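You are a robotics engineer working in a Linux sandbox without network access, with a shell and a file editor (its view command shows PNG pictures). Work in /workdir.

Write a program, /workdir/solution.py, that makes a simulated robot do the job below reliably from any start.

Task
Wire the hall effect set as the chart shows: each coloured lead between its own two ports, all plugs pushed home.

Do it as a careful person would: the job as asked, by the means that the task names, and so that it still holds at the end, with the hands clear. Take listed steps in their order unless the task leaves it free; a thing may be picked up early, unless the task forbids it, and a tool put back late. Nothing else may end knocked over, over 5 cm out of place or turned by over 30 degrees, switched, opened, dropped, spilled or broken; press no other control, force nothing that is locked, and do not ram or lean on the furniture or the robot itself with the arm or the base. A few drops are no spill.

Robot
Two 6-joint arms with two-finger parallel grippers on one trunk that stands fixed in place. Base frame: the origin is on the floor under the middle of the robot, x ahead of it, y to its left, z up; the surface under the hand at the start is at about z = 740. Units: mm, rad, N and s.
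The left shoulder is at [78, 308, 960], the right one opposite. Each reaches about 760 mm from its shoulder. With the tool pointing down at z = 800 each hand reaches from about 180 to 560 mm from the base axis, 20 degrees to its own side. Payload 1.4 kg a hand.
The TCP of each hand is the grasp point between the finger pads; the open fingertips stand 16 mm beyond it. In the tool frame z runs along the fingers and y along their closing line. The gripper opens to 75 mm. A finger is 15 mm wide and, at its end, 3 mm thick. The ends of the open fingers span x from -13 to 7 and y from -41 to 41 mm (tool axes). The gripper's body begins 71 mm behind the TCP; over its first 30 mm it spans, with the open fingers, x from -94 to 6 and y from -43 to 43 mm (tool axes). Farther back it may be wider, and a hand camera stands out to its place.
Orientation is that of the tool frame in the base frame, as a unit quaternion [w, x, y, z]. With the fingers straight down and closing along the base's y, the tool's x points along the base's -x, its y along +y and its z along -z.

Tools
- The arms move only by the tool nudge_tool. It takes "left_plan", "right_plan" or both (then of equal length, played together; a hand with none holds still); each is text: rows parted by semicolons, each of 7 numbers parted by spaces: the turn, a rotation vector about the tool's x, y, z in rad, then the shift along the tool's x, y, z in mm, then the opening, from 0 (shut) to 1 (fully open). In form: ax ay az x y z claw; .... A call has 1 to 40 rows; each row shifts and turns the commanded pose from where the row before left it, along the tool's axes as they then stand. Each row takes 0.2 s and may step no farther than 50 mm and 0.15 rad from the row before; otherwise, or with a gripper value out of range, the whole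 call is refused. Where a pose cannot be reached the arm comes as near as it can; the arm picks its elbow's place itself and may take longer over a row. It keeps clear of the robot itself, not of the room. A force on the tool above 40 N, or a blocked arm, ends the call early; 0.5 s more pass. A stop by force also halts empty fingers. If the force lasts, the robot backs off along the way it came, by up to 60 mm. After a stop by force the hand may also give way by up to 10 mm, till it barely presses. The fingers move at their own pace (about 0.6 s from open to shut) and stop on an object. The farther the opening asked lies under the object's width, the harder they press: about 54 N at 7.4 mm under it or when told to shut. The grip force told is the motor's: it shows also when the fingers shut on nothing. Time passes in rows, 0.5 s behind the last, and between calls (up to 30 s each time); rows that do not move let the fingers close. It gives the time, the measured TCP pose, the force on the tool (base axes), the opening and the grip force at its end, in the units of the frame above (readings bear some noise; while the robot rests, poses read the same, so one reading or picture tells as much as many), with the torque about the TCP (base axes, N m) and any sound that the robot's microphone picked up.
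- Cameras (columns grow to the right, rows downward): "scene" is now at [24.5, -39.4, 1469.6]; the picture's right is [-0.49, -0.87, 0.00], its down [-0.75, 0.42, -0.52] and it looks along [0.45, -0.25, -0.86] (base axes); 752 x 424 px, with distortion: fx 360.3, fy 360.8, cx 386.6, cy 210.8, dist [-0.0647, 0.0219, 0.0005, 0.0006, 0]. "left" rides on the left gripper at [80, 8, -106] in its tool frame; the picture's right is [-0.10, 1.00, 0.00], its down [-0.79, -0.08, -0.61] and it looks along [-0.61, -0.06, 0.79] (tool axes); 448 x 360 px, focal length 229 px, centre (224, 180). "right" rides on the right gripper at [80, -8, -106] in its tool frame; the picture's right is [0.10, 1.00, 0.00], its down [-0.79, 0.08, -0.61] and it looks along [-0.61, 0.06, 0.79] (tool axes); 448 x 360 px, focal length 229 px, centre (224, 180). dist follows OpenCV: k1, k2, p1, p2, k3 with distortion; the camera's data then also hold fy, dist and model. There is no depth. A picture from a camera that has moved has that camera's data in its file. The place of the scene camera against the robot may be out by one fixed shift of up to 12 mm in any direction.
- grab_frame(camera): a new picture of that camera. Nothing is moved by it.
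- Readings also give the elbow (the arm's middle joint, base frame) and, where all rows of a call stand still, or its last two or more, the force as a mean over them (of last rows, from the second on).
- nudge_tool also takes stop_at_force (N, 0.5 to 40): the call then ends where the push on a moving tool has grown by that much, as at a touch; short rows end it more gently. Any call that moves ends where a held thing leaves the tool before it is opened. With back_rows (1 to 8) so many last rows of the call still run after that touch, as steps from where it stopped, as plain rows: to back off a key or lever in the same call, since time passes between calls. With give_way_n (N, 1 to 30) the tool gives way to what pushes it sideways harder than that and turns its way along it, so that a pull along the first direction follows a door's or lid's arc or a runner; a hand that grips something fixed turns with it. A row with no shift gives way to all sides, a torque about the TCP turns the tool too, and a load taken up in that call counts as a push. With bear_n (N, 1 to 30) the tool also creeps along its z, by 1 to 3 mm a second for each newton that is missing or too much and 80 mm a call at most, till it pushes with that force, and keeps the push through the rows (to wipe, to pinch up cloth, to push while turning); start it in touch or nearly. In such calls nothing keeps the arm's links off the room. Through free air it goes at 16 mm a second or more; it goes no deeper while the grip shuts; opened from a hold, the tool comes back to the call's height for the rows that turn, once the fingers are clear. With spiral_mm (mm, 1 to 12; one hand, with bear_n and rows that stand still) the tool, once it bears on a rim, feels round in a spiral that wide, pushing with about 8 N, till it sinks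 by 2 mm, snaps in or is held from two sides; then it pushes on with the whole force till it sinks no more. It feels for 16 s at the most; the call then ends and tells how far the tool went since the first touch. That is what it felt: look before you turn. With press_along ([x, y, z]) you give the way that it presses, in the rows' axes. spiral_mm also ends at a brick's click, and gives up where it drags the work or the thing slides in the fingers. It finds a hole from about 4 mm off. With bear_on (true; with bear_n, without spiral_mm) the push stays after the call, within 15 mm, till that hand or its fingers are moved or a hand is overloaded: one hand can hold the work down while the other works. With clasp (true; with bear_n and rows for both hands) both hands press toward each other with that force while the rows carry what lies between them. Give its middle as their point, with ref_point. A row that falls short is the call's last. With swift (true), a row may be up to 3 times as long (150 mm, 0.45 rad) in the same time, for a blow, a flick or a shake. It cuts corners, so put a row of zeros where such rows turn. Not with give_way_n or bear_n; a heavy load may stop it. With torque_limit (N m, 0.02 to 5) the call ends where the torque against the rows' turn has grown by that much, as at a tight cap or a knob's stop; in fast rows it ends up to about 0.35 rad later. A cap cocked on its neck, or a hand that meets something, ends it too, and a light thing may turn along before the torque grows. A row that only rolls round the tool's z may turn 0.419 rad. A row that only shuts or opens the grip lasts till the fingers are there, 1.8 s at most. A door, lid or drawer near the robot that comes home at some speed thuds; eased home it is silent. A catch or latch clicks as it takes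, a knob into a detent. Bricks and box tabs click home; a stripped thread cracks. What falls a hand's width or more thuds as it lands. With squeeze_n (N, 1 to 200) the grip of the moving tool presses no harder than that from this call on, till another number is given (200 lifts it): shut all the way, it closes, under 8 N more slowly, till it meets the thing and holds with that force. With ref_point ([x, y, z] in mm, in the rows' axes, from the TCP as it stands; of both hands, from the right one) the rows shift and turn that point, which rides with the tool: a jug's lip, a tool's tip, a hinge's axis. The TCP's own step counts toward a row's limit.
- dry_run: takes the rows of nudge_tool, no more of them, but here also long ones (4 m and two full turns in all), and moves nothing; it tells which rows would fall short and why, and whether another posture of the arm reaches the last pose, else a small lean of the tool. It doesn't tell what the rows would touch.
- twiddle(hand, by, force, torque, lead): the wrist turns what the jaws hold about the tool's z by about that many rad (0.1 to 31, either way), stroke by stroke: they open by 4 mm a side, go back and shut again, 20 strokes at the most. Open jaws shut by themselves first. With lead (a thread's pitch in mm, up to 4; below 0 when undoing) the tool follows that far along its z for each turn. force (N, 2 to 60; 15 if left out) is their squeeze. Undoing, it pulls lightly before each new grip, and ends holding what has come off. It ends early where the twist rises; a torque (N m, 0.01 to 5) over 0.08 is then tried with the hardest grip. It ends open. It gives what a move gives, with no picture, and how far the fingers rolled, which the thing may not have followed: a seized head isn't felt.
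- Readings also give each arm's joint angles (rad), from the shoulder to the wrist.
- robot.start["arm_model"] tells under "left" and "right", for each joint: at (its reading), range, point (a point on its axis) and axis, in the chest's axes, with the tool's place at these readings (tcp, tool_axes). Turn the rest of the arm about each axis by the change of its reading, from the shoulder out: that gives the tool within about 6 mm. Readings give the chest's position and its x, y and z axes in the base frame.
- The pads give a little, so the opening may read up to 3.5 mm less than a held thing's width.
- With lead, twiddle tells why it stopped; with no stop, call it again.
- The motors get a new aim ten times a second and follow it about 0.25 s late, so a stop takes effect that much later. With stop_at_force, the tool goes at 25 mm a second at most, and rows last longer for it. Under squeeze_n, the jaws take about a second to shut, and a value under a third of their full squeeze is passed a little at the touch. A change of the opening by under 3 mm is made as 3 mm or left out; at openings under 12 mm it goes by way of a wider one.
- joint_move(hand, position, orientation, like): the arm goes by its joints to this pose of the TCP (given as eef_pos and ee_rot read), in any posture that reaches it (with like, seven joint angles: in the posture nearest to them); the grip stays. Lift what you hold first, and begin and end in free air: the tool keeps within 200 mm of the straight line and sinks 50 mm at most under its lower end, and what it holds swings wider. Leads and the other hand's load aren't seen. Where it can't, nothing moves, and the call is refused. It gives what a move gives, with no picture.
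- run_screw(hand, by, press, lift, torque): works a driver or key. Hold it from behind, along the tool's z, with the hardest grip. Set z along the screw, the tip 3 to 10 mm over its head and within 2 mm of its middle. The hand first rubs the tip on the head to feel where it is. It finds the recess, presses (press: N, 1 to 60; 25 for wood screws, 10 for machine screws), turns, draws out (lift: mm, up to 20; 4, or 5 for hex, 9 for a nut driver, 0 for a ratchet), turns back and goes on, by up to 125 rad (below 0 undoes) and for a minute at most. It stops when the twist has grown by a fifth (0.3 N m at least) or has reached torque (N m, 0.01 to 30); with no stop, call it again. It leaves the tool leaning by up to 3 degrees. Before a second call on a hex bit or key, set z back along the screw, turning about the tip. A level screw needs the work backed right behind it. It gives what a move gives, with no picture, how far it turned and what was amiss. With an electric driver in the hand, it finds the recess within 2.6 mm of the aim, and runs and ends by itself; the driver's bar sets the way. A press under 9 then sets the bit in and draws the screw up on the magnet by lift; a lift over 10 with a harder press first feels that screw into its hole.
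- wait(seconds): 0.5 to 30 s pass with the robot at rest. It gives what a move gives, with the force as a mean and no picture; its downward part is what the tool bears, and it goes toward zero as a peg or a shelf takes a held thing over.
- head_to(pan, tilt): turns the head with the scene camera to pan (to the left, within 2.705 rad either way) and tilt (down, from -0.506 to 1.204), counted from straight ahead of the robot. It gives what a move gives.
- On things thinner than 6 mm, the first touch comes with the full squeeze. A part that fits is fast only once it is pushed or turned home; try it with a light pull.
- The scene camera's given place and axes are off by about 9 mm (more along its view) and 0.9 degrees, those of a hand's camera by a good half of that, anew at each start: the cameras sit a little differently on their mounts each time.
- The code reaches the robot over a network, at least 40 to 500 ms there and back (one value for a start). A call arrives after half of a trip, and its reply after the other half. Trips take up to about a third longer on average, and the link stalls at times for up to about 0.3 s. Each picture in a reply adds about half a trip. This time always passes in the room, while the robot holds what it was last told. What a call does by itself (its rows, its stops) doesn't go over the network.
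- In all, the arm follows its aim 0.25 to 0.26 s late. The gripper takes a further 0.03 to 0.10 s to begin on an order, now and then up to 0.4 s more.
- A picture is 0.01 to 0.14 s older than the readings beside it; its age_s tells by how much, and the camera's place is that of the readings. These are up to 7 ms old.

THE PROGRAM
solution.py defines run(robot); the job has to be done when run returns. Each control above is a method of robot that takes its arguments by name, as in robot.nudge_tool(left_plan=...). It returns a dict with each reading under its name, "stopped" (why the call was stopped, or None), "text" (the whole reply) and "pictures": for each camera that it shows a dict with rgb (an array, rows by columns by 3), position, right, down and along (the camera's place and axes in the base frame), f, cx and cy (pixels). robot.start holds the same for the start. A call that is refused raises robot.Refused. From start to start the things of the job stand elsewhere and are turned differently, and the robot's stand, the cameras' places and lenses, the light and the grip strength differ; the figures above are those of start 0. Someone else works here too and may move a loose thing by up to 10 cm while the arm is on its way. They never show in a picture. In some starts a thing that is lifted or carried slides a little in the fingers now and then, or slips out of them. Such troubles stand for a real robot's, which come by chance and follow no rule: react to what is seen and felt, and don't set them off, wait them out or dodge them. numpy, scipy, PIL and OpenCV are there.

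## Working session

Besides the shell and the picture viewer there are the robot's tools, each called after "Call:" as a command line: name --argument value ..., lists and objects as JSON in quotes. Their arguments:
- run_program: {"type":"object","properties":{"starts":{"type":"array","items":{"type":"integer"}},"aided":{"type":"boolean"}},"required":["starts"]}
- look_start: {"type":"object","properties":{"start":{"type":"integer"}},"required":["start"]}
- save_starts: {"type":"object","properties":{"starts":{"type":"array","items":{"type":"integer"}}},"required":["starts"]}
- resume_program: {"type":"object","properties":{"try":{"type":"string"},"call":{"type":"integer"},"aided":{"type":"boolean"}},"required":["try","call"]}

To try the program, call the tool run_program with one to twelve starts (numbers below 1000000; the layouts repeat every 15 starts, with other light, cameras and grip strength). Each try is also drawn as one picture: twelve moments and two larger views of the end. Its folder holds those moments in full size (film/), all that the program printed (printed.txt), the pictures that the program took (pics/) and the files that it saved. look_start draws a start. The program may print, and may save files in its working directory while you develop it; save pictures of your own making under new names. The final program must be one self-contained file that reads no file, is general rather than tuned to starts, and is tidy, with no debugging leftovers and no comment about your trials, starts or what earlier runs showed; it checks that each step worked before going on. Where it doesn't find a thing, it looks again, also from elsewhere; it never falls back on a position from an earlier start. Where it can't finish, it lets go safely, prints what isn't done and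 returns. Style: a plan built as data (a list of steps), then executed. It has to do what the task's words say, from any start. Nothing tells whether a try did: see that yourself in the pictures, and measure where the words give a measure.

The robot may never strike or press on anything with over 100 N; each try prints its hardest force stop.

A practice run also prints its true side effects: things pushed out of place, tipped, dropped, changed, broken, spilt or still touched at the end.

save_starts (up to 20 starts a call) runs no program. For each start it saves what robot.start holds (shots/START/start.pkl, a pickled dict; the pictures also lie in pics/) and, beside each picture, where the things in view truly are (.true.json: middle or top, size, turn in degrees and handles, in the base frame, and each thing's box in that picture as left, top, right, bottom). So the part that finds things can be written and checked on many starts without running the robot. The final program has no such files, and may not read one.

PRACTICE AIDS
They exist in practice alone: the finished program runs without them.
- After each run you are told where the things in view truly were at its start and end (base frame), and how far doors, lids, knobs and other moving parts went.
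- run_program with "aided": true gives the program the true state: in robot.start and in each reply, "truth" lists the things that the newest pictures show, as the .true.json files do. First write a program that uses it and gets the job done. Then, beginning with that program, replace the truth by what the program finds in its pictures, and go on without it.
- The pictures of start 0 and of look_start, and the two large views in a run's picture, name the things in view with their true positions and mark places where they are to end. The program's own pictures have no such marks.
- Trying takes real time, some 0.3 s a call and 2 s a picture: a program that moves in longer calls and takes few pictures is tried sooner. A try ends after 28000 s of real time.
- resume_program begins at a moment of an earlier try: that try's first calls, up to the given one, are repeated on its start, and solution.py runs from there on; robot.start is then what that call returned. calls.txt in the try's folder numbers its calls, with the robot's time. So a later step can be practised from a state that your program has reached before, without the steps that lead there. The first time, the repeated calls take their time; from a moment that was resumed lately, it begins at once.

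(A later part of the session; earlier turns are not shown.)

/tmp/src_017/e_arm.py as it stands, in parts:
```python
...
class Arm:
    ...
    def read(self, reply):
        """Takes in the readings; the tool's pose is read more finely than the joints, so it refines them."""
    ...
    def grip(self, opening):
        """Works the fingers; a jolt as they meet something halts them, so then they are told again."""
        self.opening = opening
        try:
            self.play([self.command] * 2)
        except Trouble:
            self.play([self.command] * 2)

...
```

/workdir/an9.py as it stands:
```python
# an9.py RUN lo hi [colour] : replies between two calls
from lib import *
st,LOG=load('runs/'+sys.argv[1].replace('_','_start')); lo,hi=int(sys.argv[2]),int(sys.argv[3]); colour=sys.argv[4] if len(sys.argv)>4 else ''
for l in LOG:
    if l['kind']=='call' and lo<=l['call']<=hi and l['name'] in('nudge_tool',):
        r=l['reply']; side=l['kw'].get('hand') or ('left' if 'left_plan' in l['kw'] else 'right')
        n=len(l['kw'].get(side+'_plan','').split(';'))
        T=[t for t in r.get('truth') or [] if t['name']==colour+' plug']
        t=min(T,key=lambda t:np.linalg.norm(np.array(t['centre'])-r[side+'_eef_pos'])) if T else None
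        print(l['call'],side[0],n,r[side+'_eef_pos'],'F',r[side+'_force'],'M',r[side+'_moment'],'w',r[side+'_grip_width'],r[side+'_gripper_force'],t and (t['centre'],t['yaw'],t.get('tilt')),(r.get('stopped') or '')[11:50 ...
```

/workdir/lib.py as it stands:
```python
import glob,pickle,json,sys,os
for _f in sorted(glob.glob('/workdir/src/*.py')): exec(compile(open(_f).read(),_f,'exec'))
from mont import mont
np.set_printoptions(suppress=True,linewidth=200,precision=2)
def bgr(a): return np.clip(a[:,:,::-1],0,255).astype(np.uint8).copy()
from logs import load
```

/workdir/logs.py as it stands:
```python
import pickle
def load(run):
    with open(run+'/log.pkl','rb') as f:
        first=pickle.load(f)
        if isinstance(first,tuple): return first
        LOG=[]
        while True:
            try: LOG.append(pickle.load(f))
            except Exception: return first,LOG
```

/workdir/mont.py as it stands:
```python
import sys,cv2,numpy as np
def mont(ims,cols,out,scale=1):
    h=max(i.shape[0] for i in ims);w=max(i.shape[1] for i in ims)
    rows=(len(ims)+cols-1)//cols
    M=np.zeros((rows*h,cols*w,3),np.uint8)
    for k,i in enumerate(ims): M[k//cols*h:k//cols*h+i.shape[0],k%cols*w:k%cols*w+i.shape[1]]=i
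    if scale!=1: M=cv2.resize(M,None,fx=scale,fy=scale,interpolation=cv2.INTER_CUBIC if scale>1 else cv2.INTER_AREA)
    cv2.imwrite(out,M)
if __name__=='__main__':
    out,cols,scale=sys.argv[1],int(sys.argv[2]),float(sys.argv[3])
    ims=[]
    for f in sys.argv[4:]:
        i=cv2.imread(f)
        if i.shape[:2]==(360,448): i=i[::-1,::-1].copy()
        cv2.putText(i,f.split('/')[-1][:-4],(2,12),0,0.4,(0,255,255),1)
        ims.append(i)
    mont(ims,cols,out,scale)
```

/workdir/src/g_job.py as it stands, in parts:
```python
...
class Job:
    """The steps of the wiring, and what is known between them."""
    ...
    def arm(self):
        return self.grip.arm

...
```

```bash
cd /workdir && grep -v '^ *$' runs/017_start24/printed.txt | cut -c1-230 | head -90
```

```text
[61 #46] pick right white plug at -69, 18, turned 3 tilt 0.5 back False cost 0.9
[78 #53] insert 8
    try PROBE #55 fit 0.56 pitch -1 pin [ 1.4  0.4 -1.2] sock 5 roll 0.0 touch [ 2.   0.2 -0.5] ([527.0, -222.0, 775.0], -91.0, 91) 3:4.7 11:10.4 IN
    home 14:17.2! 17:16.5!
[101 #68] pick right white plug at -79, 107, turned 14 tilt 0.5 back False cost 0.9
[117 #75] insert 11
    try FIELD #77 fit 0.49 pitch 1 pin [-1.5 -0.4 -0.7] sock 1 roll 0.0 touch [ 1.3 -0.2 -2.1] ([527.0, -400.0, 774.0], -89.0, 88) 3:0.7 11:0.3 miss
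    try FIELD #84 fit 0.51 pitch 1 pin [-1.5 -0.4 -0.7] sock 1 roll 0.0 touch [2.2 0.1 1.2] ([528.0, -400.0, 777.0], -89.0, 88) 3:4.4 11:9.8 IN
    home 14:11.7 17:15.2! 20:15.3!
[157 #100] pick right red plug at -152, 64, turned 66 tilt 0.5 back False cost 0.9
[174 #107] lift_out [-94.5  171.88 465.  ]
[183 #109] insert 4
    try 1 #111 fit 0.62 pitch 1 pin [-1.2 -0.1 -0.3] sock 6 roll 0.0 touch [ 3.  -0.7  0.3] ([528.0, -43.0, 776.0], -90.0, 89) 3:5.9 11:11.4 IN
    home 14:16.7! 17:17.0!
[208 #124] pick right red plug at -142, 161, turned 97 tilt 0.7 back False cost 2.4
[224 #131] insert 1
    try OUT+ #133 fit 0.56 pitch 2 pin [-0.8 -0.2  1.2] sock 3 roll 0.55 touch [ 2.1 -0.7 -0.8] ([528.0, 134.0, 776.0], -90.0, 89) 3:5.4 11:11.8 IN
    home 14:16.6! 17:18.3!
[252 #147] pick right blue plug at -139, 200, turned -14 tilt 0.5 back False cost 1.3
[269 #154] lift_out [ -86.48 -244.1   465.  ]
[281 #156] insert 7
    try 4 #158 fit 0.62 pitch 1 pin [-0.2 -0.1  0.1] sock 3 roll 0.0 touch [2.1 0.  0.5] ([528.0, -178.0, 776.0], -90.0, 89) 3:4.5 11:9.7 IN
    home 14:12.0 17:15.8! 20:15.4!
[311 #173] pick right blue plug at -130, -225, turned -15 tilt 0.5 back False cost 1.9
    held risk 2.6 width 9.6
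[325 #180] insert 10
    try LO #182 fit 0.54 pitch -0 pin [-0.5 -0.8 -0.9] sock 1 roll 0.0 touch [ 1.7 -2.6 -0.3] ([527.0, -358.0, 776.0], 90.0, 90) 3:5.1 11:9.8 IN
    home 14:11.9 17:14.5 20:16.3! 20:15.8!
[357 #200] pick right green plug at -134, -280, turned 11 tilt 0.5 back False cost 0.9
[372 #207] lift_out [-112.24  234.12  465.  ]
[384 #209] insert 3
    try SHIELD #211 fit 0.62 pitch -0 pin [-0.2 -0.1 -0.6] sock 4 roll 0.0 touch [0.3 0.6 0.4]  3:1.9 11:4.4 IN
    home 14:9.3 17:9.9 20:13.9! 20:14.4!
[419 #228] pick left green plug at -114, 142, turned -9 tilt 0.5 back False cost 3.4
[434 #235] insert 0
    try GUARD #237 fit 0.45 pitch -10 pin [-1.  -0.8 -8.2] sock 1 roll 0.0 touch [-3.5 -1.8 -4.4]  3:-4.6 11:-5.3 miss
    try GUARD #244 fit 0.36 pitch -1 pin [-0.1 -0.2 -0.6] sock 0 roll 0.0 touch [-2.8 -0.1 -0.4]  3:-3.9 11:-4.6 miss
    try GUARD #251 fit 0.46 pitch -10 pin [-1.1 -0.8 -8.6] sock 1 roll 0.0 touch [-0.8  0.2  0.8]  3:-1.2 11:-0.2 13W:7.2 IN
    home 14:7.5 17:7.5 20:8.2 22:12.3! 20:10.5!
[500 #273] pick right black plug at -155, -108, turned -14 tilt 0.5 back False cost 1.0
[515 #280] lift_out [-94.14 109.59 465.  ]
[524 #282] insert 6
    try 3 #284 fit 0.52 pitch -1 pin [ 1.   0.1 -1.9] sock 1 roll 0.0 touch [ 2.7 -0.1 -0.4] ([530.0, -132.0, 776.0], -90.0, 90) 3:3.8 11:9.2 IN
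    home 14:15.6! 17:15.0!
[548 #297] pick left black plug at -162, 93, turned 37 tilt 0.5 back False cost 1.4
[563 #304] insert 2
    try OUT- #306 fit 0.51 pitch 1 pin [ 0.5 -1.5  1.7] sock 1 roll 0.0 touch [-1.5  0.2 -1.2] ([527.0, 90.0, 772.0], -88.0, 88) 3:-1.8 11:-2.3 miss
    try OUT- #313 fit 0.47 pitch -2 pin [ 1.4  0.2 -1.5] sock 1 roll 0.0 touch [0.3 1.  1.1] ([528.0, 90.0, 776.0], -90.0, 91) 3:0.1 11:3.3 IN
    328 stopped in row 8 (left hand): the force on the tool passed its limit at 40 N (the readings are from 
    home 14:9.1 17:10.6 20:10.7 22:9.1 24:9.2 26:10.6 UNSEATED
black lead: the hand is held back by 35 mm
[613 #331] set_down left black plug at -161, 91, turned 37 tilt 0.5 back False cost 2.2
    332 stopped in row 7 (left hand): the held thing left the tool; the commanded pose is now the measured o
[622 #337] pick right black plug at -25, -24, turned -5 tilt 0.5 back False cost 1.9
black lead: the black plug at -25, -24, turned -5 is not there
[633 #342] pick left black plug at -25, 204, turned 5 tilt 0.5 back False cost 5.1
black lead: the black plug at -25, 204, turned 5 is not there
[644 #348] pick right black cord at -115, 166, turned 30 tilt 0.25 back False cost 10.0 lead 65 plug [-64. 195.]
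    held risk 0.6 width 1.2
[661 #355] draw_out right black cord at -203, 90, turned 0 tilt 0.25 back False cost 10.0 lead 65 plug [-144.   90.]
    356 stopped in row 11 (right hand): the force on the tool passed its limit at 40 N (the readings are fro
black lead: right arm: stopped in row 11 (right hand): the force on the tool passed its limit at 40 N (the readings are from after the stop); the commanded pose is now the measured one
[665 #357] set_down right black cord at -115, 167, turned 30 tilt 0.25 back False cost 10.2 lead 65 plug [-64. 196.]
[682 #367] pick left black plug at -169, 72, turned -102 tilt 0.5 back False cost 2.6
black lead: the black plug at -169, 72, turned -102 is not there
[696 #373] pick right black cord at -96, 159, turned 31 tilt 0.45 back False cost 10.4 lead 55 plug [-53. 185.]
black lead: the fingers closed to 0.3 mm on the black cord at -99, 164, turned 31
[716 #384] pick right black cord at -153, 121, turned 55 tilt 0.25 back False cost 11.2 lead 125 plug [-89. 213.]
    held risk 0.6 width 1.2
[732 #391] draw_out right black cord at -232, 27, turned 0 tilt 0.25 back False cost 11.2 lead 125 plug [-119.   27.]
black lead: the hand is held back by 86 mm
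[738 #392] set_down right black cord at -154, 121, turned 67 tilt 0.25 back False cost 11.4 lead 125 plug [-110.  225.]
[756 #402] pick left black plug at -344, 350, turned -95 tilt 0.5 back False cost 13.0
black lead: the black plug at -344, 350, turned -95 is not there
[769 #407] pick right black plug at -25, -24, turned -5 tilt 0.5 back False cost 6.9
black lead: the black plug at -25, -24, turned -5 is not there
[780 #413] pick right black cord at -112, 146, turned 21 tilt 0.25 back False cost 11.2 lead 85 plug [-40. 174.]
black lead: the fingers closed to 0.6 mm on the black cord at -113, 149, turned 21
[801 #424] pick right black cord at -145, 35, turned 140 tilt 0.25 back False cost 13.7 lead 225 plug [-235.  110.]
    held risk 0.6 width 1.5
[819 #431] draw_out right black cord at -133, 12, turned 0 tilt 0.25 back False cost 13.7 lead 225 plug [-16.  12.]
[836 #439] pick right black cord at -59, 158, turned 50 tilt 0.45 back False cost 10.4 lead 55 plug [-27. 195.]
black lead: the black cord at -59, 158, turned 50 is not there
[848 #445] pick right black cord at -82, 138, turned 37 tilt 0.45 back False cost 11.0 lead 85 plug [-21. 184.]
black lead: the fingers closed to 0.0 mm on the black cord at -93, 152, turned 48
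[872 #458] pick right yellow plug at -159, -80, turned -7 tilt 0.5 back False cost 0.9
[886 #465] lift_out [-90.75 -81.29 465.  ]
[895 #467] insert 5
    try 2 #469 fit 0.58 pitch 1 pin [-0.8 -0.1  0.5] sock 0 roll 0.0 touch [ 2.3 -0.   1.5] ([530.0, -88.0, 777.0], -90.0, 89) 3:3.6 11:9.1 IN
    home 14:14.8! 17:14.4!
```

```bash
cd /workdir && cat runs/017_*/printed.txt | grep -E '^    home' | cut -c1-120 | sort | awk '{print NF-1, $0}' | sort -n | awk '{ $1=""; print }' | tr '\n' ';' | cut -c1-9000; nproc; uptime
```

```text
 home 14:12.1! 17:10.7!; home 14:12.3! 17:14.3!; home 14:13.3! 17:15.4!; home 14:13.4! 17:15.3!; home 14:13.8! 17:14.0!; home 14:14.0! 17:13.0!; home 14:14.1! 17:13.7!; home 14:14.1! 17:15.0!; home 14:14.1! 17:15.2!; home 14:14.2! 17:16.1!; home 14:14.2! 17:16.9!; home 14:14.3! 17:13.9!; home 14:14.4! 17:14.6!; home 14:14.5! 17:13.7!; home 14:14.5! 17:14.6!; home 14:14.6! 17:14.3!; home 14:14.6! 17:14.5!; home 14:14.6! 17:14.6!; home 14:14.8! 17:14.2!; home 14:14.8! 17:14.4!; home 14:14.8! 17:16.1!; home 14:14.9! 17:15.1!; home 14:15.0! 17:14.6!; home 14:15.0! 17:14.6!; home 14:15.1! 17:14.5!; home 14:15.1! 17:15.1!; home 14:15.2! 17:14.7!; home 14:15.3! 17:14.0!; home 14:15.3! 17:15.7!; home 14:15.4! 17:15.0!; home 14:15.4! 17:15.3!; home 14:15.4! 17:15.9!; home 14:15.5! 17:14.7!; home 14:15.5! 17:14.7!; home 14:15.5! 17:14.9!; home 14:15.5! 17:16.1!; home 14:15.5! 17:16.3!; home 14:15.6! 17:15.0!; home 14:15.6! 17:16.0!; home 14:15.7! 17:15.2!; home 14:15.7! 17:15.4!; home 14:15.7! 17:15.9!; home 14:15.8! 17:16.3!; home 14:15.8! 17:17.4!; home 14:15.9! 17:15.7!; home 14:16.0! 17:16.6!; home 14:16.2! 17:16.2!; home 14:16.2! 17:16.3!; home 14:16.2! 17:16.8!; home 14:16.4! 17:15.4!; home 14:16.4! 17:16.8!; home 14:16.5! 17:16.5!; home 14:16.6! 17:16.3!;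 home 14:16.6! 17:16.6!; home 14:16.6! 17:18.3!; home 14:16.7! 17:17.0!; home 14:16.8! 17:17.0!; home 14:16.9! 17:16.4!; home 14:16.9! 17:16.5!; home 14:17.2! 17:16.5!; home 14:10.2 17:14.0! 20:13.3!; home 14:10.5 17:14.2! 20:17.3!; home 14:10.5 17:14.4! 20:14.5!; home 14:10.7 17:14.8! 20:14.8!; home 14:10.7 17:14.9! 20:14.6!; home 14:10.8 17:14.5! 20:15.5!; home 14:10.8 17:15.1! 20:15.1!; home 14:11.0 17:15.2! 20:15.4!; home 14:11.4 17:15.7! 20:15.7!; home 14:11.7 17:15.2! 20:15.3!; home 14:12.0 17:15.1! 20:15.2!; home 14:12.0 17:15.7! 20:15.1!; home 14:12.0 17:15.8! 20:15.4!; home 14:12.1 17:14.9! 20:14.2!; home 14:12.2 17:15.2! 20:15.7!; home 14:12.2 17:15.8! 20:15.6!; home 14:12.6 17:16.3! 20:15.3!; home 14:12.7 17:14.8! 20:15.7!; home 14:12.8 17:16.3! 20:16.7!; home 14:13.0 17:17.1! 20:16.9!; home 14:14.4 17:17.0! 20:17.0!; home 14:15.5 17:17.5! 20:17.5!; home 14:15.8 17:16.2! 20:20.2!; home 14:8.6 17:12.5! 20:12.4!; home 14:9.2 17:13.5! 20:12.4!; home 14:9.6 17:14.2! 20:13.1!; home 14:9.7 17:14.2! 20:13.9!; home 14:10.3 17:10.2 20:14.4! 20:14.9!; home 14:10.4 17:11.2 20:15.3! 20:16.8!; home 14:10.5 17:12.1 20:14.1! 20:14.3!; home 14:10.6 17:10.4 20:14.5! 20:15.7!; home 14:10.7 17:10.8 20:15.0! 20:15.1!; home 14:10.7 17:11.1 20:15.0! 20:15.3!; home 14:10.8 17:11.8 20:15.7! 20:14.4!; home 14:11.1 17:11.1 20:15.9! 20:15.3!; home 14:11.1 17:13.1 20:14.8! 20:14.7!; home 14:11.3 17:11.6 20:15.4! 20:18.0!; home 14:11.7 17:11.5 20:15.4! 20:15.5!; home 14:11.9 17:14.5 20:16.3! 20:15.8!; home 14:12.2 17:12.6 20:16.4! 20:16.2!; home 14:12.4 17:12.9 20:16.8! 20:16.9!; home 14:13.6 17:16.0 20:20.0! 20:18.8!; home 14:13.7 17:16.1 20:17.7! 20:18.0!; home 14:13.8 17:14.3 20:17.2! 20:16.6!; home 14:9.3 17:9.9 20:13.9! 20:14.4!; home 14:9.5 17:10.3 20:13.9! 20:13.6!; home 14:9.8 17:10.7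 20:14.6! 20:13.9!; home 14:9.9 17:13.6 20:18.8! 20:19.6!; home 14:9.9 17:9.9 20:14.4! 20:15.4!; home 14:10.2 17:10.8 20:11.3 22:15.3! 20:15.3!; home 14:11.2 17:11.6 20:12.8 22:16.0! 20:15.9!; home 14:12.1 17:12.4 20:12.6 22:16.3! 20:16.8!; home 14:14.2 17:14.6 20:14.6 22:18.7! 20:18.3!; home 14:7.5 17:7.5 20:8.2 22:12.3! 20:10.5!; home 14:10.0 17:10.7 20:11.1 22:11.2 24:15.2! 20:14.8!; home 14:10.5 17:11.5 20:11.5 22:11.5 24:15.7! 20:15.8!; home 14:11.0 17:10.8 20:11.1 22:11.2 24:11.3 26:11.1 UNSEATED; home 14:11.1 17:11.5 20:12.1 22:12.1 24:12.1 26:12.2 UNSEATED; home 14:12.9 17:15.5 20:16.3 22:14.6 24:15.9 26:16.0 UNSEATED; home 14:16.1 17:16.3 20:16.4 22:16.5 24:16.0 26:17.8 UNSEATED; home 14:16.4 17:19.7 20:21.7 22:21.6 24:21.6 26:22.0 UNSEATED; home 14:16.7 17:15.4 20:16.9 22:17.1 24:16.8 26:16.9 UNSEATED; home 14:19.5 17:19.5 20:20.1 22:20.1 24:20.4 26:20.5 UNSEATED; home 14:19.8 17:20.0 20:20.0 22:20.1 24:20.2 26:19.9 UNSEATED; home 14:19.8 17:20.1 20:20.1 22:19.9 24:20.2 26:20.1 UNSEATED; home 14:20.5 17:20.9 20:20.7 22:20.9 24:21.0 26:20.8 UNSEATED; home 14:20.8 17:21.1 20:21.9 22:21.8 24:21.8 26:21.9 UNSEATED; home 14:21.0 17:21.1 20:21.1 22:21.5 24:21.3 26:21.3 UNSEATED; home 14:21.0 17:21.5 20:21.9 22:21.9 24:21.9 26:21.8 UNSEATED; home 14:9.1 17:10.6 20:10.7 22:9.1 24:9.2 26:10.6 UNSEATED;
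2
 00:06:59 up  6:10,  0 users,  load average: 0.01, 0.04, 0.06
```

```bash
cd /workdir && python3 an9.py 017_24 313 333 black | cut -c1-220; grep -n -B3 -A3 UNSEATED runs/017_start1[256]/printed.txt runs/017_start23/printed.txt | cut -c1-200 | head -120
```

```text
314 l 5 [508.7, 93.3, 786.7] F [-9.0, 3.4, 1.8] M [-0.03, 0.17, 0.04] w 9.6 52.3 ([522.0, 90.0, 778.0], -90.0, 92) 
315 l 4 [514.6, 93.1, 785.1] F [-9.1, 3.9, 2.2] M [-0.04, -0.15, 0.12] w 9.6 51.6 ([528.0, 90.0, 776.0], -90.0, 91) 
316 l 2 [516.1, 93.9, 785.4] F [-11.3, 3.0, 2.0] M [0.06, 0.05, 0.08] w 9.6 52.1 ([529.0, 90.0, 776.0], -91.0, 91) 
317 l 3 [522.0, 93.5, 786.0] F [-11.0, 0.0, 0.8] M [0.02, 0.35, 0.06] w 9.6 52.1 ([533.0, 90.0, 776.0], -91.0, 91) 
318 l 11 [525.6, 93.4, 785.4] F [-0.3, -1.0, 1.6] M [0.07, -0.08, -0.02] w 9.6 52.0 ([538.0, 90.0, 776.0], -91.0, 91) row 11 (left hand): the arm was blocked
320 l 14 [526.8, 93.4, 785.5] F [-1.9, 0.2, 1.2] M [0.07, 0.0, 0.01] w 9.6 52.1 ([540.0, 90.0, 776.0], -91.0, 91) row 14 (left hand): the arm was blocked
322 l 14 [527.4, 93.7, 785.9] F [-1.5, -0.9, 0.7] M [0.08, -0.04, 0.02] w 9.6 51.9 ([540.0, 90.0, 776.0], -91.0, 91) row 14 (left hand): the arm was blocked
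324 l 15 [526.1, 93.3, 785.1] F [-3.7, 3.9, -2.2] M [0.07, -0.17, 0.01] w 9.6 52.1 ([538.0, 90.0, 775.0], -91.0, 91) row 11 (left hand): the arm was blocked
326 l 15 [525.9, 93.1, 785.2] F [-5.5, 2.7, -1.9] M [0.01, -0.15, 0.02] w 9.6 52.1 ([538.0, 90.0, 775.0], -90.0, 91) row 10 (left hand): the arm was blocked
328 l 15 [527.9, 93.2, 785.6] F [-0.2, -0.7, 1.3] M [0.11, 0.02, 0.01] w 9.6 51.7 ([540.0, 90.0, 776.0], -90.0, 91) row 8 (left hand): the force on the too
330 l 3 [525.9, 92.1, 784.9] F [-0.1, -0.7, 0.2] M [-0.01, -0.04, 0.0] w 9.6 52.4 ([540.0, 90.0, 776.0], -90.0, 91) 
331 l 6 [522.1, 89.4, 785.8] F [19.2, -4.0, -11.9] M [0.04, 0.29, -0.26] w 9.6 52.0 ([539.0, 89.0, 776.0], -89.0, 90) 
332 l 12 [427.7, 14.2, 805.0] F [0.7, 0.8, 0.1] M [-0.03, 0.0, 0.04] w 0.0 39.6 ([539.0, 90.0, 776.0], -90.0, 91) row 7 (left hand): the held thing left 
runs/017_start12/printed.txt-38-[376 #226] pick right yellow plug at -109, -167, turned -11 tilt 0.5 back False cost 0.9
runs/017_start12/printed.txt-39-[389 #233] insert 9
runs/017_start12/printed.txt-40-    try HI #235 fit 0.57 pitch -0 pin [-0.8  0.1 -0.2] sock 2 roll 0.0 touch [ 1.9  0.5 -0. ] ([529.0, -209.0, 776.0], -90.0, 90) 3:3.2 11:9.0 IN
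runs/017_start12/printed.txt:41:    home 14:12.9 17:15.5 20:16.3 22:14.6 24:15.9 26:16.0 UNSEATED
runs/017_start12/printed.txt-42-    try HI #254 fit 0.55 pitch -3 pin [-1.  -0.3 -3.5] sock 2 roll 0.0 touch [4.  0.1 0.7] ([527.0, -210.0, 778.0], -90.0, 90) 3:5.0 11:12.4 IN
runs/017_start12/printed.txt:43:    home 14:16.1 17:16.3 20:16.4 22:16.5 24:16.0 26:17.8 UNSEATED
runs/017_start12/printed.txt-44-    try HI #273 fit 0.54 pitch -6 pin [-2.2 -0.1 -5.4] sock 2 roll 0.0 touch [ 4.1 -0.5 -0.2] ([526.0, -211.0, 777.0], -90.0, 89) 3:5.9 11:12.9 IN
runs/017_start12/printed.txt:45:    home 14:16.7 17:15.4 20:16.9 22:17.1 24:16.8 26:16.9 UNSEATED
runs/017_start12/printed.txt-46-    try HI #292 fit 0.54 pitch -8 pin [-2.5  0.5 -7.1] sock 2 roll 0.0 touch [ 1.8 -0.4 -0.6] ([524.0, -210.0, 777.0], -91.0, 89) 3:4.6 11:4.1 miss
runs/017_start12/printed.txt-47-    try HI #299 fit 0.54 pitch -8 pin [-2.4  0.4 -6.8] sock 2 roll 0.0 touch [1.7 1.2 1.2] ([523.0, -209.0, 779.0], -91.0, 89) 3:4.9 11:4.0 miss
runs/017_start12/printed.txt-48-    try HI #306 fit 0.53 pitch -8 pin [-2.5 -0.1 -6.9] sock 2 roll 0.0 touch [ 2.5  0.5 -1.2] ([524.0, -209.0, 776.0], -90.0, 89) 3:4.7 11:4.2 miss
--
runs/017_start15/printed.txt-44-[450 #285] insert 8
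runs/017_start15/printed.txt-45-    try PROBE #287 fit 0.26 pitch -7 pin [ 0.7 -0.1 -0. ] sock 2 roll 0.0 touch [2.3 1.1 0.1] ([527.0, -222.0, 770.0], -89.0, 147) 3:13.5 11:16.8 IN
runs/017_start15/printed.txt-46-    302 stopped in row 7 (right hand): the force on the tool passed its limit at 40 N (the readings are from
runs/017_start15/printed.txt:47:    home 14:19.8 17:20.1 20:20.1 22:19.9 24:20.2 26:20.1 UNSEATED
runs/017_start15/printed.txt-48-    try PROBE #306 fit 0.37 pitch -6 pin [-0.5  0.6 -2.5] sock 2 roll 0.0 touch [3.5 0.  0.1] ([530.0, -223.0, 772.0], -89.0, 167) 3:14.9 11:19.5 IN
runs/017_start15/printed.txt-49-    321 stopped in row 8 (right hand): the force on the tool passed its limit at 40 N (the readings are from
runs/017_start15/printed.txt:50:    home 14:19.5 17:19.5 20:20.1 22:20.1 24:20.4 26:20.5 UNSEATED
runs/017_start15/printed.txt-51-    try PROBE #325 fit 0.41 pitch -3 pin [ 1.1 -1.9 -0.8] sock 2 roll 0.0 touch [ 1.7  0.4 -0.3] ([527.0, -221.0, 772.0], -86.0, 169) 3:13.0 11:21.0 IN
runs/017_start15/printed.txt-52-    340 stopped in row 8 (right hand): the force on the tool passed its limit at 40 N (the readings are from
runs/017_start15/printed.txt:53:    home 14:21.0 17:21.1 20:21.1 22:21.5 24:21.3 26:21.3 UNSEATED
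runs/017_start15/printed.txt-54-    try PROBE #344 fit 0.32 pitch -11 pin [ 0.   0.5 -4.6] sock 2 roll 0.0 touch [ 4.1 -0.3  0.2] ([530.0, -223.0, 772.0], -89.0, 165) 3:14.8 11:19.8 IN
runs/017_start15/printed.txt:55:    home 14:20.8 17:21.1 20:21.9 22:21.8 24:21.8 26:21.9 UNSEATED
runs/017_start15/printed.txt-56-    try PROBE #363 fit 0.40 pitch -0 pin [ 0.8 -1.9  0.1] sock 1 roll 0.0 touch [ 0.2 -0.9 -1.4] ([526.0, -223.0, 772.0], -85.0, 166) 3:11.9 11:20.6 IN
runs/017_start15/printed.txt-57-    378 stopped in row 8 (right hand): the force on the tool passed its limit at 40 N (the readings are from
runs/017_start15/printed.txt:58:    home 14:20.5 17:20.9 20:20.7 22:20.9 24:21.0 26:20.8 UNSEATED
runs/017_start15/printed.txt-59-    try PROBE #382 fit 0.32 pitch -12 pin [-0.4  0.6 -5.8] sock 2 roll 0.0 touch [ 1.5 -1.1 -0.5] ([528.0, -224.0, 773.0], -86.0, 168) 3:9.5 11:20.1 IN
runs/017_start15/printed.txt-60-    397 stopped in row 8 (right hand): the force on the tool passed its limit at 40 N (the readings are from
runs/017_start15/printed.txt:61:    home 14:21.0 17:21.5 20:21.9 22:21.9 24:21.9 26:21.8 UNSEATED
runs/017_start15/printed.txt-62-    try PROBE #401 fit 0.40 pitch -1 pin [-0.2  1.  -1.1] sock 2 roll 0.0 touch [-0.3 -1.  -1.3] ([526.0, -225.0, 773.0], -84.0, 168) 3:10.2 11:19.6 IN
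runs/017_start15/printed.txt-63-    416 stopped in row 8 (right hand): the force on the tool passed its limit at 40 N (the readings are from
runs/017_start15/printed.txt:64:    home 14:19.8 17:20.0 20:20.0 22:20.1 24:20.2 26:19.9 UNSEATED
runs/017_start15/printed.txt-65-[675 #419] set_down right white plug at -136, -60, turned 0 tilt 0.5 back False cost 1.6
runs/017_start15/printed.txt-66-    423 stopped in row 1 (right hand): the force on the tool passed its limit at 40 N (the readings are from
runs/017_start15/printed.txt-67-white lead: the plug did not go into port PROBE as it was held
--
runs/017_start16/printed.txt-22-    try PROBE #168 fit 0.59 pitch -1 pin [ 0.3 -0.1 -1.8] sock 4 roll 0.0 touch [3.6 0.  0.6] ([477.0, -173.0, 776.0], -91.0, 91) 3:6.3 11:7.9 13W:14.3 IN
runs/017_start16/printed.txt-23-    181 stopped in row 8 (right hand): the force on the tool passed its limit at 40 N (the readings are from
runs/017_start16/printed.txt-24-    185 stopped in row 8 (right hand): the force on the tool passed its limit at 40 N (the readings are from
runs/017_start16/printed.txt:25:    home 14:16.4 17:19.7 20:21.7 22:21.6 24:21.6 26:22.0 UNSEATED
runs/017_start16/printed.txt-26-white lead: the hand is held back by 45 mm
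runs/017_start16/printed.txt-27-[280 #188] set_down right white plug at -96, 26, turned -2 tilt 0.5 back False cost 1.5
runs/017_start16/printed.txt-28-    189 stopped in row 8 (right hand): the held thing left the tool; the commanded pose is now the measured 
--
runs/017_start16/printed.txt-97-[804 #504] pick left black plug at -110, 133, turned 24 tilt 0.5 back False cost 1.2
runs/017_start16/printed.txt-98-[816 #511] insert 2
runs/017_start16/printed.txt-99-    try OUT- #513 fit 0.54 pitch -0 pin [-0.1 -0.1 -0.4] sock 0 roll 0.0 touch [ 0.8  0.2 -0.3] ([478.0, 140.0, 775.0], 90.0, 90) 3:0.3 11:7.5 IN
runs/017_start16/printed.txt:100:    home 14:11.0 17:10.8 20:11.1 22:11.2 24:11.3 26:11.1 UNSEATED
runs/017_start16/printed.txt-101-black lead: the hand is held back by 35 mm
runs/017_start16/printed.txt-102-[851 #531] set_down left black plug at -103, 134, turned 24 tilt 0.5 back False cost 1.7
runs/017_start16/printed.txt-103-    532 stopped in row 8 (left hand): the held thing left the tool; the commanded pose is now the measured o
--
runs/017_start23/printed.txt-97-[830 #513] pick right yellow plug at -148, -245, turned -29 tilt 0.5 back False cost 1.0
runs/017_start23/printed.txt-98-[842 #520] insert 9
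runs/017_start23/printed.txt-99-    try HI #522 fit 0.48 pitch -0 pin [ 0.5 -0.5 -1. ] sock 0 roll 0.0 touch [ 2.1  0.3 -0.4] ([528.0, -260.0, 776.0], -91.0, 90) 3:3.3 11:9.0 IN
runs/017_start23/printed.txt:100:    home 14:11.1 17:11.5 20:12.1 22:12.1 24:12.1 26:12.2 UNSEATED
runs/017_start23/printed.txt-101-    try HI #541 fit 0.51 pitch -1 pin [-0.5 -1.  -1.8] sock 0 roll 0.0 touch [-0.1  0.2 -2.7] ([527.0, -259.0, 773.0], -120.0, 85) 3:-0.9 11:-0.9 miss
runs/017_start23/printed.txt-102-    try HI #548 fit 0.46 pitch -5 pin [-0.5 -0.8 -3.4] sock 0 roll 0.0 touch [0.8 0.7 0.9] ([528.0, -259.0, 777.0], -98.0, 89) 3:2.8 11:4.5 13W:10.1 IN
runs/017_start23/printed.txt-103-    home 14:10.5 17:12.1 20:14.1! 20:14.3!
```

```bash
cd /workdir && cat lib.py | head -40; python3 - <<'E'
from lib import *
st,LOG=load('runs/017_start24')
for l in LOG:
    if l['kind']=='call' and l['call'] in (317,320,328):
        print(l['call'], l['kw']); print(l['reply']['text'][:1500]); print(l['reply'].get('truth') and [t for t in l['reply']['truth'] if 'black' in t['name']])
E
sed -n 310,334p runs/017_start24/calls.txt | cut -c1-200
```

```text
import glob,pickle,json,sys,os
for _f in sorted(glob.glob('/workdir/src/*.py')): exec(compile(open(_f).read(),_f,'exec'))
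from mont import mont
np.set_printoptions(suppress=True,linewidth=200,precision=2)
def bgr(a): return np.clip(a[:,:,::-1],0,255).astype(np.uint8).copy()
from logs import load
317 {'left_plan': '0.013339 -0.114436 -0.034688 -33.512371 -2.630663 -2.380669 0.000000;0.013339 -0.114436 -0.034688 -33.451254 -3.799384 1.498430 0.000000;0.000000 0.000000 0.000000 0.000000 0.000000 0.000000 0.000000'}
time: 583.7
left_eef_pos: [522.0, 93.5, 786.0]
left_ee_rot: [0.255, -0.019, 0.967, -0.014]
left_force: [-11.0, 0.0, 0.8]
left_moment: [0.02, 0.35, 0.06]
left_grip_width: 9.6
left_gripper_force: 52.1
left_joint angles: [0.449, 0.808, 0.0, 1.518, 0.335, 1.772, 0.44]
left_elbow: [250.0, 208.1, 1141.8]
right_eef_pos: [235.4, -490.9, 976.0]
right_ee_rot: [0.008, 0.321, 0.947, -0.02]
right_force: [-2.4, 4.0, -2.4]
right_moment: [-0.12, -0.05, -0.08]
right_grip_width: 23.4
right_gripper_force: 0.1
right_joint angles: [-0.787, 0.086, 0.0, 1.747, 1.276, 1.599, -0.134]
right_elbow: [90.1, -330.1, 1223.1]
left joints allow a turn about the tool's z of: [2.443, -1.571]
chest position: [-0.1, 0.0, 960.0]
chest axes: [[1.0, 0.0, 0.0001], [0.0, 1.0, 0.0], [-0.0001, 0.0, 1.0]]
head pan, tilt: [-0.199, 0.918]
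stops so far: 19
[{'name': 'black lead', 'centre': [438.0, -23.0, 758.0], 'corners': [[517.0, -133.0, 776.0], [507.0, 90.0, 775.0], [402.0, 30.0, 752.0], [407.0, -76.0, 745.0]], 'top_z': 776.0}, {'name': 'black plug', 'centre': [533.0, 90.0, 776.0], 'size': [11.0, 11.0, 56.0], 'yaw': -91.0, 'tilt': 91, 'foot_top_z': [769.0, 782.0]}, {'name': 'black plug', 'centre': [543.0, -133.0, 776.0], 'size': [11.0, 11.0, 56.0], 'yaw': -90.0, 'tilt': 90, 'foot_top_z': [770.0, 782.0]}]
320 {'left_plan': '0.013306 -0.106448 -0.036247 -33.276504 -0.031247 -2.823232 0.000000;0.013306 -0.106448 -0.036247 -33.364390 -1.254204 0.736023 0.000000;0.013306 -0.106448 -0.036247 -33.029414 -2.425252 4.298056 0.000000;0.013306 -0.106448 -0.036247 -32.275864 -3.529390 7.817245 0.000000;-0.001916 0.021304 -0.032989 -1.517979 -1.682443 1.767640 0.000000;0.002394 -0.075370 -0.027929 -10.688606 -14.161864 -1.137502 0.000000;0.011525 -0.040499 -0.020136 -18.172479 -2.922289 -19.108444 0.000000;0.005381 -0.014816 0.040111 0.806752 2.321327 -1.595184 0.000000;0.026757 0.004564 0.007258 -2.215209 6.703629 2.230165 0.000000;-0.027713 0.090875 0.048228 32.838389 11.211768 13.446908 0.000000;0.002870 0.014567 0.008331 -1.377283 0.334446 1.202062 0.000000;-0.004915 0.015400 -0.040972 -0.859716 -2.077695 1.292532 0.000000;-0.027677 -0.006096 -0.005104 2.252191 -6.651363 -1.933076 0.000000;0.040628 -0.104863 -0.000579 -30.823542 -7.256586 -18.892234 0.000000'}
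time: 592.4
left_eef_pos: [526.8, 93.4, 785.5]
left_ee_rot: [0.256, -0.01, 0.967, -0.005]
left_force: [-1.9, 0.2, 1.2]
left_moment: [0.07, 0.0, 0.01]
left_grip_width: 9.6
left_gripper_force: 52.1
left_joint angles: [0.45, 0.829, 0.0, 1.484, 0.354, 1.784, 0.421]
left_elbow: [253.0, 206.0, 1139.0]
right_eef_pos: [236.1, -491.4, 976.1]
right_ee_rot: [0.009, 0.321, 0.947, -0.021]
right_force: [0.1, 0.4, -0.3]
right_moment: [0.0, 0.02, -0.03]
right_grip_width: 23.4
right_gripper_force: 0.0
right_joint angles: [-0.785, 0.086, 0.0, 1.747, 1.272, 1.6, -0.133]
right_elbow: [90.1, -330.1, 1223.1]
left joints allow a turn about the tool's z of: [2.443, -1.571]
chest position: [-0.0, 0.0, 960.0]
chest axes: [[1.0, 0.0, 0.0001], [0.0, 1.0, 0.0], [-0.0001, 0.0, 1.0]]
head pan, tilt: [-0.199, 0.918]
stops so far: 21
stopped in row 14 (left hand): the arm was blocked; the commanded pose is now the measured one
[{'name': 'black lead', 'centre': [441.0, -22.0, 758.0], 'corners': [[517.0, -133.0, 776.0], [514.0, 91.0, 775.0], [408.0, 32.0, 753.0], [409.0, -73.0, 745.0]], 'top_z': 776.0}, {'name': 'black plug', 'centre': [540.0, 90.0, 776.0], 'size': [11.0, 11.0, 56.0], 'yaw': -91.0, 'tilt': 91, 'foot_top_z': [769.0, 782.0]}, {'name': 'black plug', 'centre': [543.0, -133.0, 776.0], 'size': [11.0, 11.0, 56.0], 'yaw': -90.0, 'tilt': 90, 'foot_top_z': [770.0, 782.0]}]
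328 {'left_plan': '0.016093 -0.133306 -0.044519 -40.554271 0.514833 -8.775570 0.000000;0.016093 -0.133306 -0.044519 -41.340611 -1.408502 -3.300700 0.000000;0.016093 -0.133306 -0.044519 -41.306353 -3.259705 2.254804 0.000000;0.016093 -0.133306 -0.044519 -40.452182 -5.001792 7.779953 0.000000;0.016093 -0.133306 -0.044519 -38.795162 -6.599959 13.164366 0.000000;-0.002048 0.017345 -0.031988 -1.539213 -1.904985 3.099097 0.000000;0.003893 -0.070235 -0.037325 -9.830661 -14.632764 -2.373665 0.000000;0.011220 -0.036712 -0.022785 -21.760101 -4.696989 -16.861390 0.000000;0.005248 -0.012112 0.039796 0.641678 2.556127 -2.484216 0.000000;0.025061 0.003158 0.012204 -2.906166 7.193831 2.641995 0.000000;-0.027285 0.087154 0.054807 35.746863 12.990127 10.784253 0.000000;0.002522 0.011435 0.009212 -1.588583 0.198897 2.167090 0.000000;-0.004865 0.012871 -0.040480 -0.730880 -2.270828 2.216281 0.000000;-0.025258 -0.004640 -0.009858 2.908010 -7.313988 -2.387575 0.000000;0.039689 -0.098819 -0.007311 -34.629717 -8.749089 -17.269282 0.000000'}
time: 608.7
left_eef_pos: [527.9, 93.2, 785.6]
left_ee_rot: [0.259, -0.021, 0.966, -0.011]
left_force: [-0.2, -0.7, 1.3]
left_moment: [0.11, 0.02, 0.01]
left_grip_width: 9.6
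left_gripper_force: 51.7
left_joint angles: [0.449, 0.824, 0.0, 1.494, 0.34, 1.78, 0.44]
left_elbow: [253.1, 207.2, 1139.1]
right_eef_pos: [236.4, -491.4, 976.2]
right_ee_rot: [0.009, 0.32, 0.947, -0.022]
right_force: [-0.6, -0.6, -0.7]
right_moment: [0.02, -0.02, 0.0]
right_grip_width: 23.4
right_gripper_force: 0.0
right_joint angles: [-0.785, 0.086, 0.0, 1.747, 1.272, 1.6, -0.133]
right_elbow: [90.1, -330.1, 1223.1]
left joints allow a turn about the tool's z of: [2.618, -1.571]
chest position: [-0.0, 0.0, 960.0]
chest axes: [[1.0, 0.0, 0.0001], [0.0, 1.0, 0.0], [-0.0001, 0.0, 1.0]]
head pan, tilt: [-0.199, 0.918]
stops so far: 25, the hardest at 40 N
stopped in row 8 (left hand): the force on the tool passed its limit at 40 N (the readings are from after the stop); the commanded pose is now the measured one
[{'name': 'black lead', 'centre': [441.0, -22.0, 758.0], 'corners': [[517.0, -133.0, 776.0], [514.0, 90.0, 775.0], [408.0, 32.0, 753.0], [408.0, -74.0, 745.0]], 'top_z': 776.0}, {'name': 'black plug', 'centre': [540.0, 90.0, 776.0], 'size': [11.0, 11.0, 56.0], 'yaw': -90.0, 'tilt': 91, 'foot_top_z': [769.0, 782.0]}, {'name': 'black plug', 'centre': [543.0, -133.0, 776.0], 'size': [11.0, 11.0, 56.0], 'yaw': -90.0, 'tilt': 90, 'foot_top_z': [770.0, 782.0]}]
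310 573.5 s nudge_tool
311 575.0 s nudge_tool
312 576.8 s nudge_tool
313 577.2 s grab_frame
314 579.3 s nudge_tool
315 580.9 s nudge_tool
316 582.2 s nudge_tool
317 583.7 s nudge_tool
318 587.2 s nudge_tool
319 588.2 s joint_move
320 592.4 s nudge_tool
321 593.4 s joint_move
322 597.6 s nudge_tool
323 598.7 s joint_move
324 601.6 s nudge_tool
325 602.6 s joint_move
326 605.3 s nudge_tool
327 606.3 s joint_move
328 608.7 s nudge_tool
329 609.7 s joint_move
330 611.1 s nudge_tool
331 613.1 s nudge_tool
332 616.0 s nudge_tool
333 617.0 s joint_move
334 618.4 s nudge_tool
```

```bash
cd /workdir && cat > an10.py <<'E'
# an10.py RUN... : snap force per port
from lib import *
import re
for run in sys.argv[1:]:
  for d in sorted(glob.glob(f'runs/{run}_start*')):
    st,LOG=load(d); row={}
    last=None
    for l in LOG:
        if l['kind']=='push': last=l
        if l['kind']=='home':
            s=[x for x in l['seq'] if '!' in x]
            f=s[0].split(':')[0] if s else 'X'
            if last and any('!' in x for x in last['seq']): f='<'+[x for x in last['seq'] if '!' in x][0].split(':')[0]
            row.setdefault(l['port'],[]).append(f+(last['side'][0] if last else ''))
    print(d[5:].ljust(12),' '.join(('/'.join(row.get(p,['-']))[-11:]).rjust(8) for p in range(12)))
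E
python3 an10.py 016 017
```

```text
016_start10        Xl      14l      17r      17r      14l      20r      17r      14l        -      14r      17r        -
016_start11       14l      14l        -      17r      17r      20r      20r      14l      17r      17r      14r      14r
016_start2          -      17l      14l      14r      17r      14r      14r      17l      14l      14r       Xr      17r
016_start3        22l      20l      14l      14r      20l      14r      20r      14r      17l      14r      24r      14r
016_start4        14l      14l      20r      14r      17l      22r      14r      17l      14r      14r      20r      22r
016_start5        17l      14l      14r      17r      17r      20r      20r      17r      22r      14r      22r      22r
016_start6        14l      14l      20r      20r      20l      14r      20r      14l      14r      20r      20r      20r
016_start7        22l      17l      17l      14r      20r      17r      20r      17l      14r      20r      20r      14r
016_start8        14l      20l      14r      14r        -      14r      14r      14l      14l      14r      14r       Xr
016_start9        14l      14l        -      17r      17r      20r      14r      14l      14r      14r       Xr      14r
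017_start12       20l      20l      14l      14r      17l      14r      20r      17l      20r r/Xr/Xr/14r      14r      14r
017_start13       17l      17l      17l      20r      14r      17r      20r      14r      14r      17r      14r      20r
017_start14       14l      14l      14r      14r      14r      14r      20r      20r      17r      14r      14r      14r
017_start15       14l      14l      17l      14r      17r      14r      14r      14r r/Xr/Xr/17r      24r      22r      20r
017_start16       24l      14l       Xl      14r      20l      17r      17r      20l       Xr      17r      14r        -
017_start17       14l      20l      14l      14r      17r      17r      14r      20l      14l      17r      17r      20r
017_start23       14l      14l      14r      14r      14l      14l      14r      14l      14r   Xr/20r      14r      17r
017_start24       22l      14r       Xl      20r      14r      14r      14r      17r      14r      14r      20r      17r
017_start25       17r      17l      14l      14r      14l      14r      20r      14l      17r      14r      20r      22r
017_start26       14l      14l      22l      20r      14r      14r      20r      17r      22r      17r      14r      17r
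```

```bash
cd /workdir && cat logs.py; ls /tmp/src_017; cat > replay.py <<'E'
# replay.py RUN(017_24) CALL [srcdir] : replays a logged try offline and writes the job's state at that call to states/RUN_CALL.py
import glob,pickle,sys,os,base64,zlib
from logs import load
run_name,upto=sys.argv[1],int(sys.argv[2])
src=sys.argv[3] if len(sys.argv)>3 else '/tmp/src_'+run_name.split('_')[0]
for _f in sorted(glob.glob(src+'/*.py')): exec(compile(open(_f).read(),_f,'exec'))
st,LOG=load('runs/'+run_name.replace('_','_start'))
calls=[l for l in LOG if l['kind'] in('call','pic')]
class Done(BaseException): pass
class Fake:
    class Refused(Exception): pass
    start=st; n=0
    def __getattr__(self,name):
        def call(**kw):
            if self.n>=upto: raise Done()
            l=calls[self.n]
            if name!=l.get('name','grab_frame'):
                print('mismatch at',self.n+1,name,l.get('name')); raise self.Refused('x')
            self.n+=1
            if l['kind']=='pic': return dict(pictures={l['cam']:l['pic']},text='')
            return l['reply']
        return call
JOBS=[]
_init=Job.__init__
def init(self,robot): _init(self,robot); JOBS.append(self)
Job.__init__=init
try: run(Fake())
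except Done: pass
job=JOBS[0]; job.robot=None; job.seen=None
for a in job.arms: a.robot=None
os.makedirs('states',exist_ok=True)
open(f'states/{run_name}_{upto}.py','w').write('STATE = '+repr(base64.b64encode(zlib.compress(pickle.dumps(job))).decode())+'\n')
print(job.filled, job.grip and job.grip.piece, job.grip and job.arm.side)
E
(time python3 replay.py 017_24 317) 2>&1 | tail -8 & (python3 replay.py 017_16 515 2>&1 | tail -3); wait; python3 an9.py 017_16 168 190 white | cut -c1-200;  python3 an9.py 017_16 513 532 black | cut -c1-200
```

```text
import pickle
def load(run):
    with open(run+'/log.pkl','rb') as f:
        first=pickle.load(f)
        if isinstance(first,tuple): return first
        LOG=[]
        while True:
            try: LOG.append(pickle.load(f))
            except Exception: return first,LOG
a_geometry.py
b_view.py
c_bench.py
d_plugs.py
e_arm.py
f_plan.py
g_job.py
h_run.py
{8: 'white', 11: 'white', 4: 'red', 1: 'red', 7: 'blue', 10: 'blue', 3: 'green', 0: 'green', 6: 'black'} black plug at -161, 91, turned 37 left

real	0m28.733s
user	0m27.095s
sys	0m0.449s
black lead: the black plug at -139, -28, turned -2 lies too close to another cord
black lead: the black plug at -139, -28, turned -2 lies too close to another cord
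{9: 'yellow', 5: 'yellow', 3: 'green', 0: 'green', 7: 'blue', 10: 'blue', 1: 'red', 4: 'red', 6: 'black'} black plug at -103, 134, turned 24 left
169 r 5 [457.2, -166.1, 795.3] F [-6.8, -1.4, 2.0] M [-0.04, 0.13, -0.12] w 9.4 57.5 ([469.0, -171.0, 777.0], -91.0, 91) 
170 r 3 [465.5, -167.5, 794.6] F [-7.9, -1.8, 0.7] M [0.04, -0.15, -0.15] w 9.4 57.5 ([477.0, -173.0, 776.0], -91.0, 91) 
171 r 2 [469.9, -167.7, 794.5] F [-9.3, -1.6, 1.5] M [0.02, -0.07, -0.13] w 9.4 57.0 ([481.0, -172.0, 776.0], -91.0, 91) 
172 r 3 [474.2, -169.3, 796.0] F [-15.9, -2.0, 1.5] M [-0.02, 0.29, -0.07] w 9.4 56.7 ([483.0, -172.0, 776.0], -91.0, 91) 
173 r 12 [478.3, -167.7, 794.8] F [-0.2, 1.3, 0.6] M [-0.08, 0.09, 0.06] w 9.2 56.6 ([488.0, -172.0, 775.0], -90.0, 92) row 12 (right hand): the arm was blocke
175 r 13 [479.9, -167.4, 794.7] F [-0.4, 1.1, 0.3] M [-0.12, 0.1, 0.03] w 9.2 56.6 ([489.0, -172.0, 775.0], -91.0, 91) row 13 (right hand): the arm was blocke
177 r 14 [483.5, -167.4, 795.2] F [0.6, -0.3, 0.7] M [-0.1, 0.11, -0.02] w 9.2 57.4 ([489.0, -172.0, 776.0], -91.0, 91) row 14 (right hand): the arm was blocke
179 r 15 [486.3, -168.0, 796.1] F [1.4, 1.6, -1.6] M [-0.09, 0.11, 0.01] w 9.2 56.9 ([490.0, -173.0, 776.0], -90.0, 90) row 15 (right hand): the arm was blocke
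181 r 15 [486.6, -168.3, 795.8] F [1.2, 2.6, 2.4] M [-0.19, -0.09, 0.01] w 9.2 56.9 ([490.0, -173.0, 776.0], -90.0, 90) row 8 (right hand): the force on the to
183 r 15 [486.0, -168.2, 795.7] F [-2.0, -0.1, -2.1] M [-0.05, 0.02, -0.03] w 9.2 56.5 ([490.0, -173.0, 776.0], -90.0, 91) row 10 (right hand): the arm was blocke
185 r 16 [486.3, -168.5, 795.3] F [1.2, 1.7, 1.9] M [-0.12, 0.07, 0.03] w 9.2 56.8 ([490.0, -173.0, 776.0], -90.0, 91) row 8 (right hand): the force on the to
187 r 3 [484.7, -166.9, 794.5] F [0.5, -0.1, -0.3] M [0.01, -0.04, 0.01] w 9.2 57.4 ([490.0, -173.0, 776.0], -90.0, 91) 
188 r 6 [478.8, -163.1, 798.5] F [25.8, 2.8, -21.8] M [-0.03, 0.03, 0.32] w 9.6 56.8 ([490.0, -172.0, 776.0], -92.0, 89) 
189 r 11 [404.6, -26.9, 821.5] F [0.1, 0.1, 0.4] M [0.0, 0.02, -0.03] w 0.0 40.5 ([413.0, 50.0, 746.0], -42.0, 90) row 8 (right hand): the held thing left
514 l 5 [455.4, 143.9, 780.9] F [-7.5, 2.9, 0.5] M [0.02, -0.15, 0.11] w 9.6 57.1 ([468.0, 139.0, 775.0], 90.0, 90) 
515 l 4 [465.9, 144.6, 781.6] F [-10.3, 2.7, 1.9] M [0.04, -0.17, 0.12] w 9.6 57.0 ([478.0, 140.0, 775.0], 90.0, 90) 
516 l 2 [466.8, 144.7, 781.8] F [-10.0, 1.5, 2.4] M [0.03, -0.15, 0.11] w 9.6 57.4 ([479.0, 140.0, 775.0], 90.0, 90) 
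517 l 3 [476.7, 144.5, 782.1] F [-14.8, 1.9, -0.9] M [0.06, 0.25, 0.09] w 9.6 57.2 ([487.0, 140.0, 776.0], 90.0, 91) 
518 l 11 [477.5, 145.4, 782.6] F [-0.2, -0.7, 1.3] M [0.08, -0.09, 0.01] w 9.6 57.0 ([490.0, 140.0, 776.0], 90.0, 90) row 11 (left hand): the arm was blocked
520 l 14 [478.2, 145.4, 782.7] F [0.1, -0.9, 0.9] M [0.11, -0.04, -0.02] w 9.6 56.7 ([490.0, 140.0, 776.0], 89.0, 90) row 14 (left hand): the arm was blocked
522 l 15 [478.8, 145.4, 782.4] F [0.2, -0.9, 0.2] M [0.05, -0.1, -0.04] w 9.6 56.9 ([490.0, 140.0, 776.0], 89.0, 91) row 15 (left hand): the arm was blocked
524 l 15 [478.2, 144.9, 781.6] F [-0.8, 1.2, 0.9] M [0.1, 0.08, -0.07] w 9.6 56.6 ([490.0, 140.0, 775.0], 89.0, 92) row 12 (left hand): the arm was blocked
526 l 15 [478.6, 144.8, 781.8] F [-2.0, 1.0, -1.5] M [0.19, 0.14, -0.1] w 9.6 56.9 ([490.0, 140.0, 775.0], 89.0, 92) row 10 (left hand): the arm was blocked
528 l 16 [478.9, 144.9, 782.2] F [-1.6, -0.1, -0.9] M [0.12, 0.08, 0.04] w 9.6 57.0 ([490.0, 140.0, 775.0], 90.0, 91) row 10 (left hand): the arm was blocked
530 l 3 [476.8, 144.6, 781.2] F [-0.1, -1.2, 0.3] M [0.01, -0.02, 0.04] w 9.6 57.1 ([490.0, 140.0, 775.0], 90.0, 91) 
531 l 6 [472.2, 142.9, 781.1] F [20.8, -3.9, -15.3] M [0.07, 0.39, -0.29] w 9.6 57.1 ([490.0, 139.0, 776.0], 92.0, 89) 
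532 l 11 [396.6, 76.1, 799.5] F [0.2, 0.7, 0.0] M [-0.04, 0.01, 0.09] w 0.0 43.7 ([490.0, 140.0, 775.0], 90.0, 91) row 8 (left hand): the held thing left 
```

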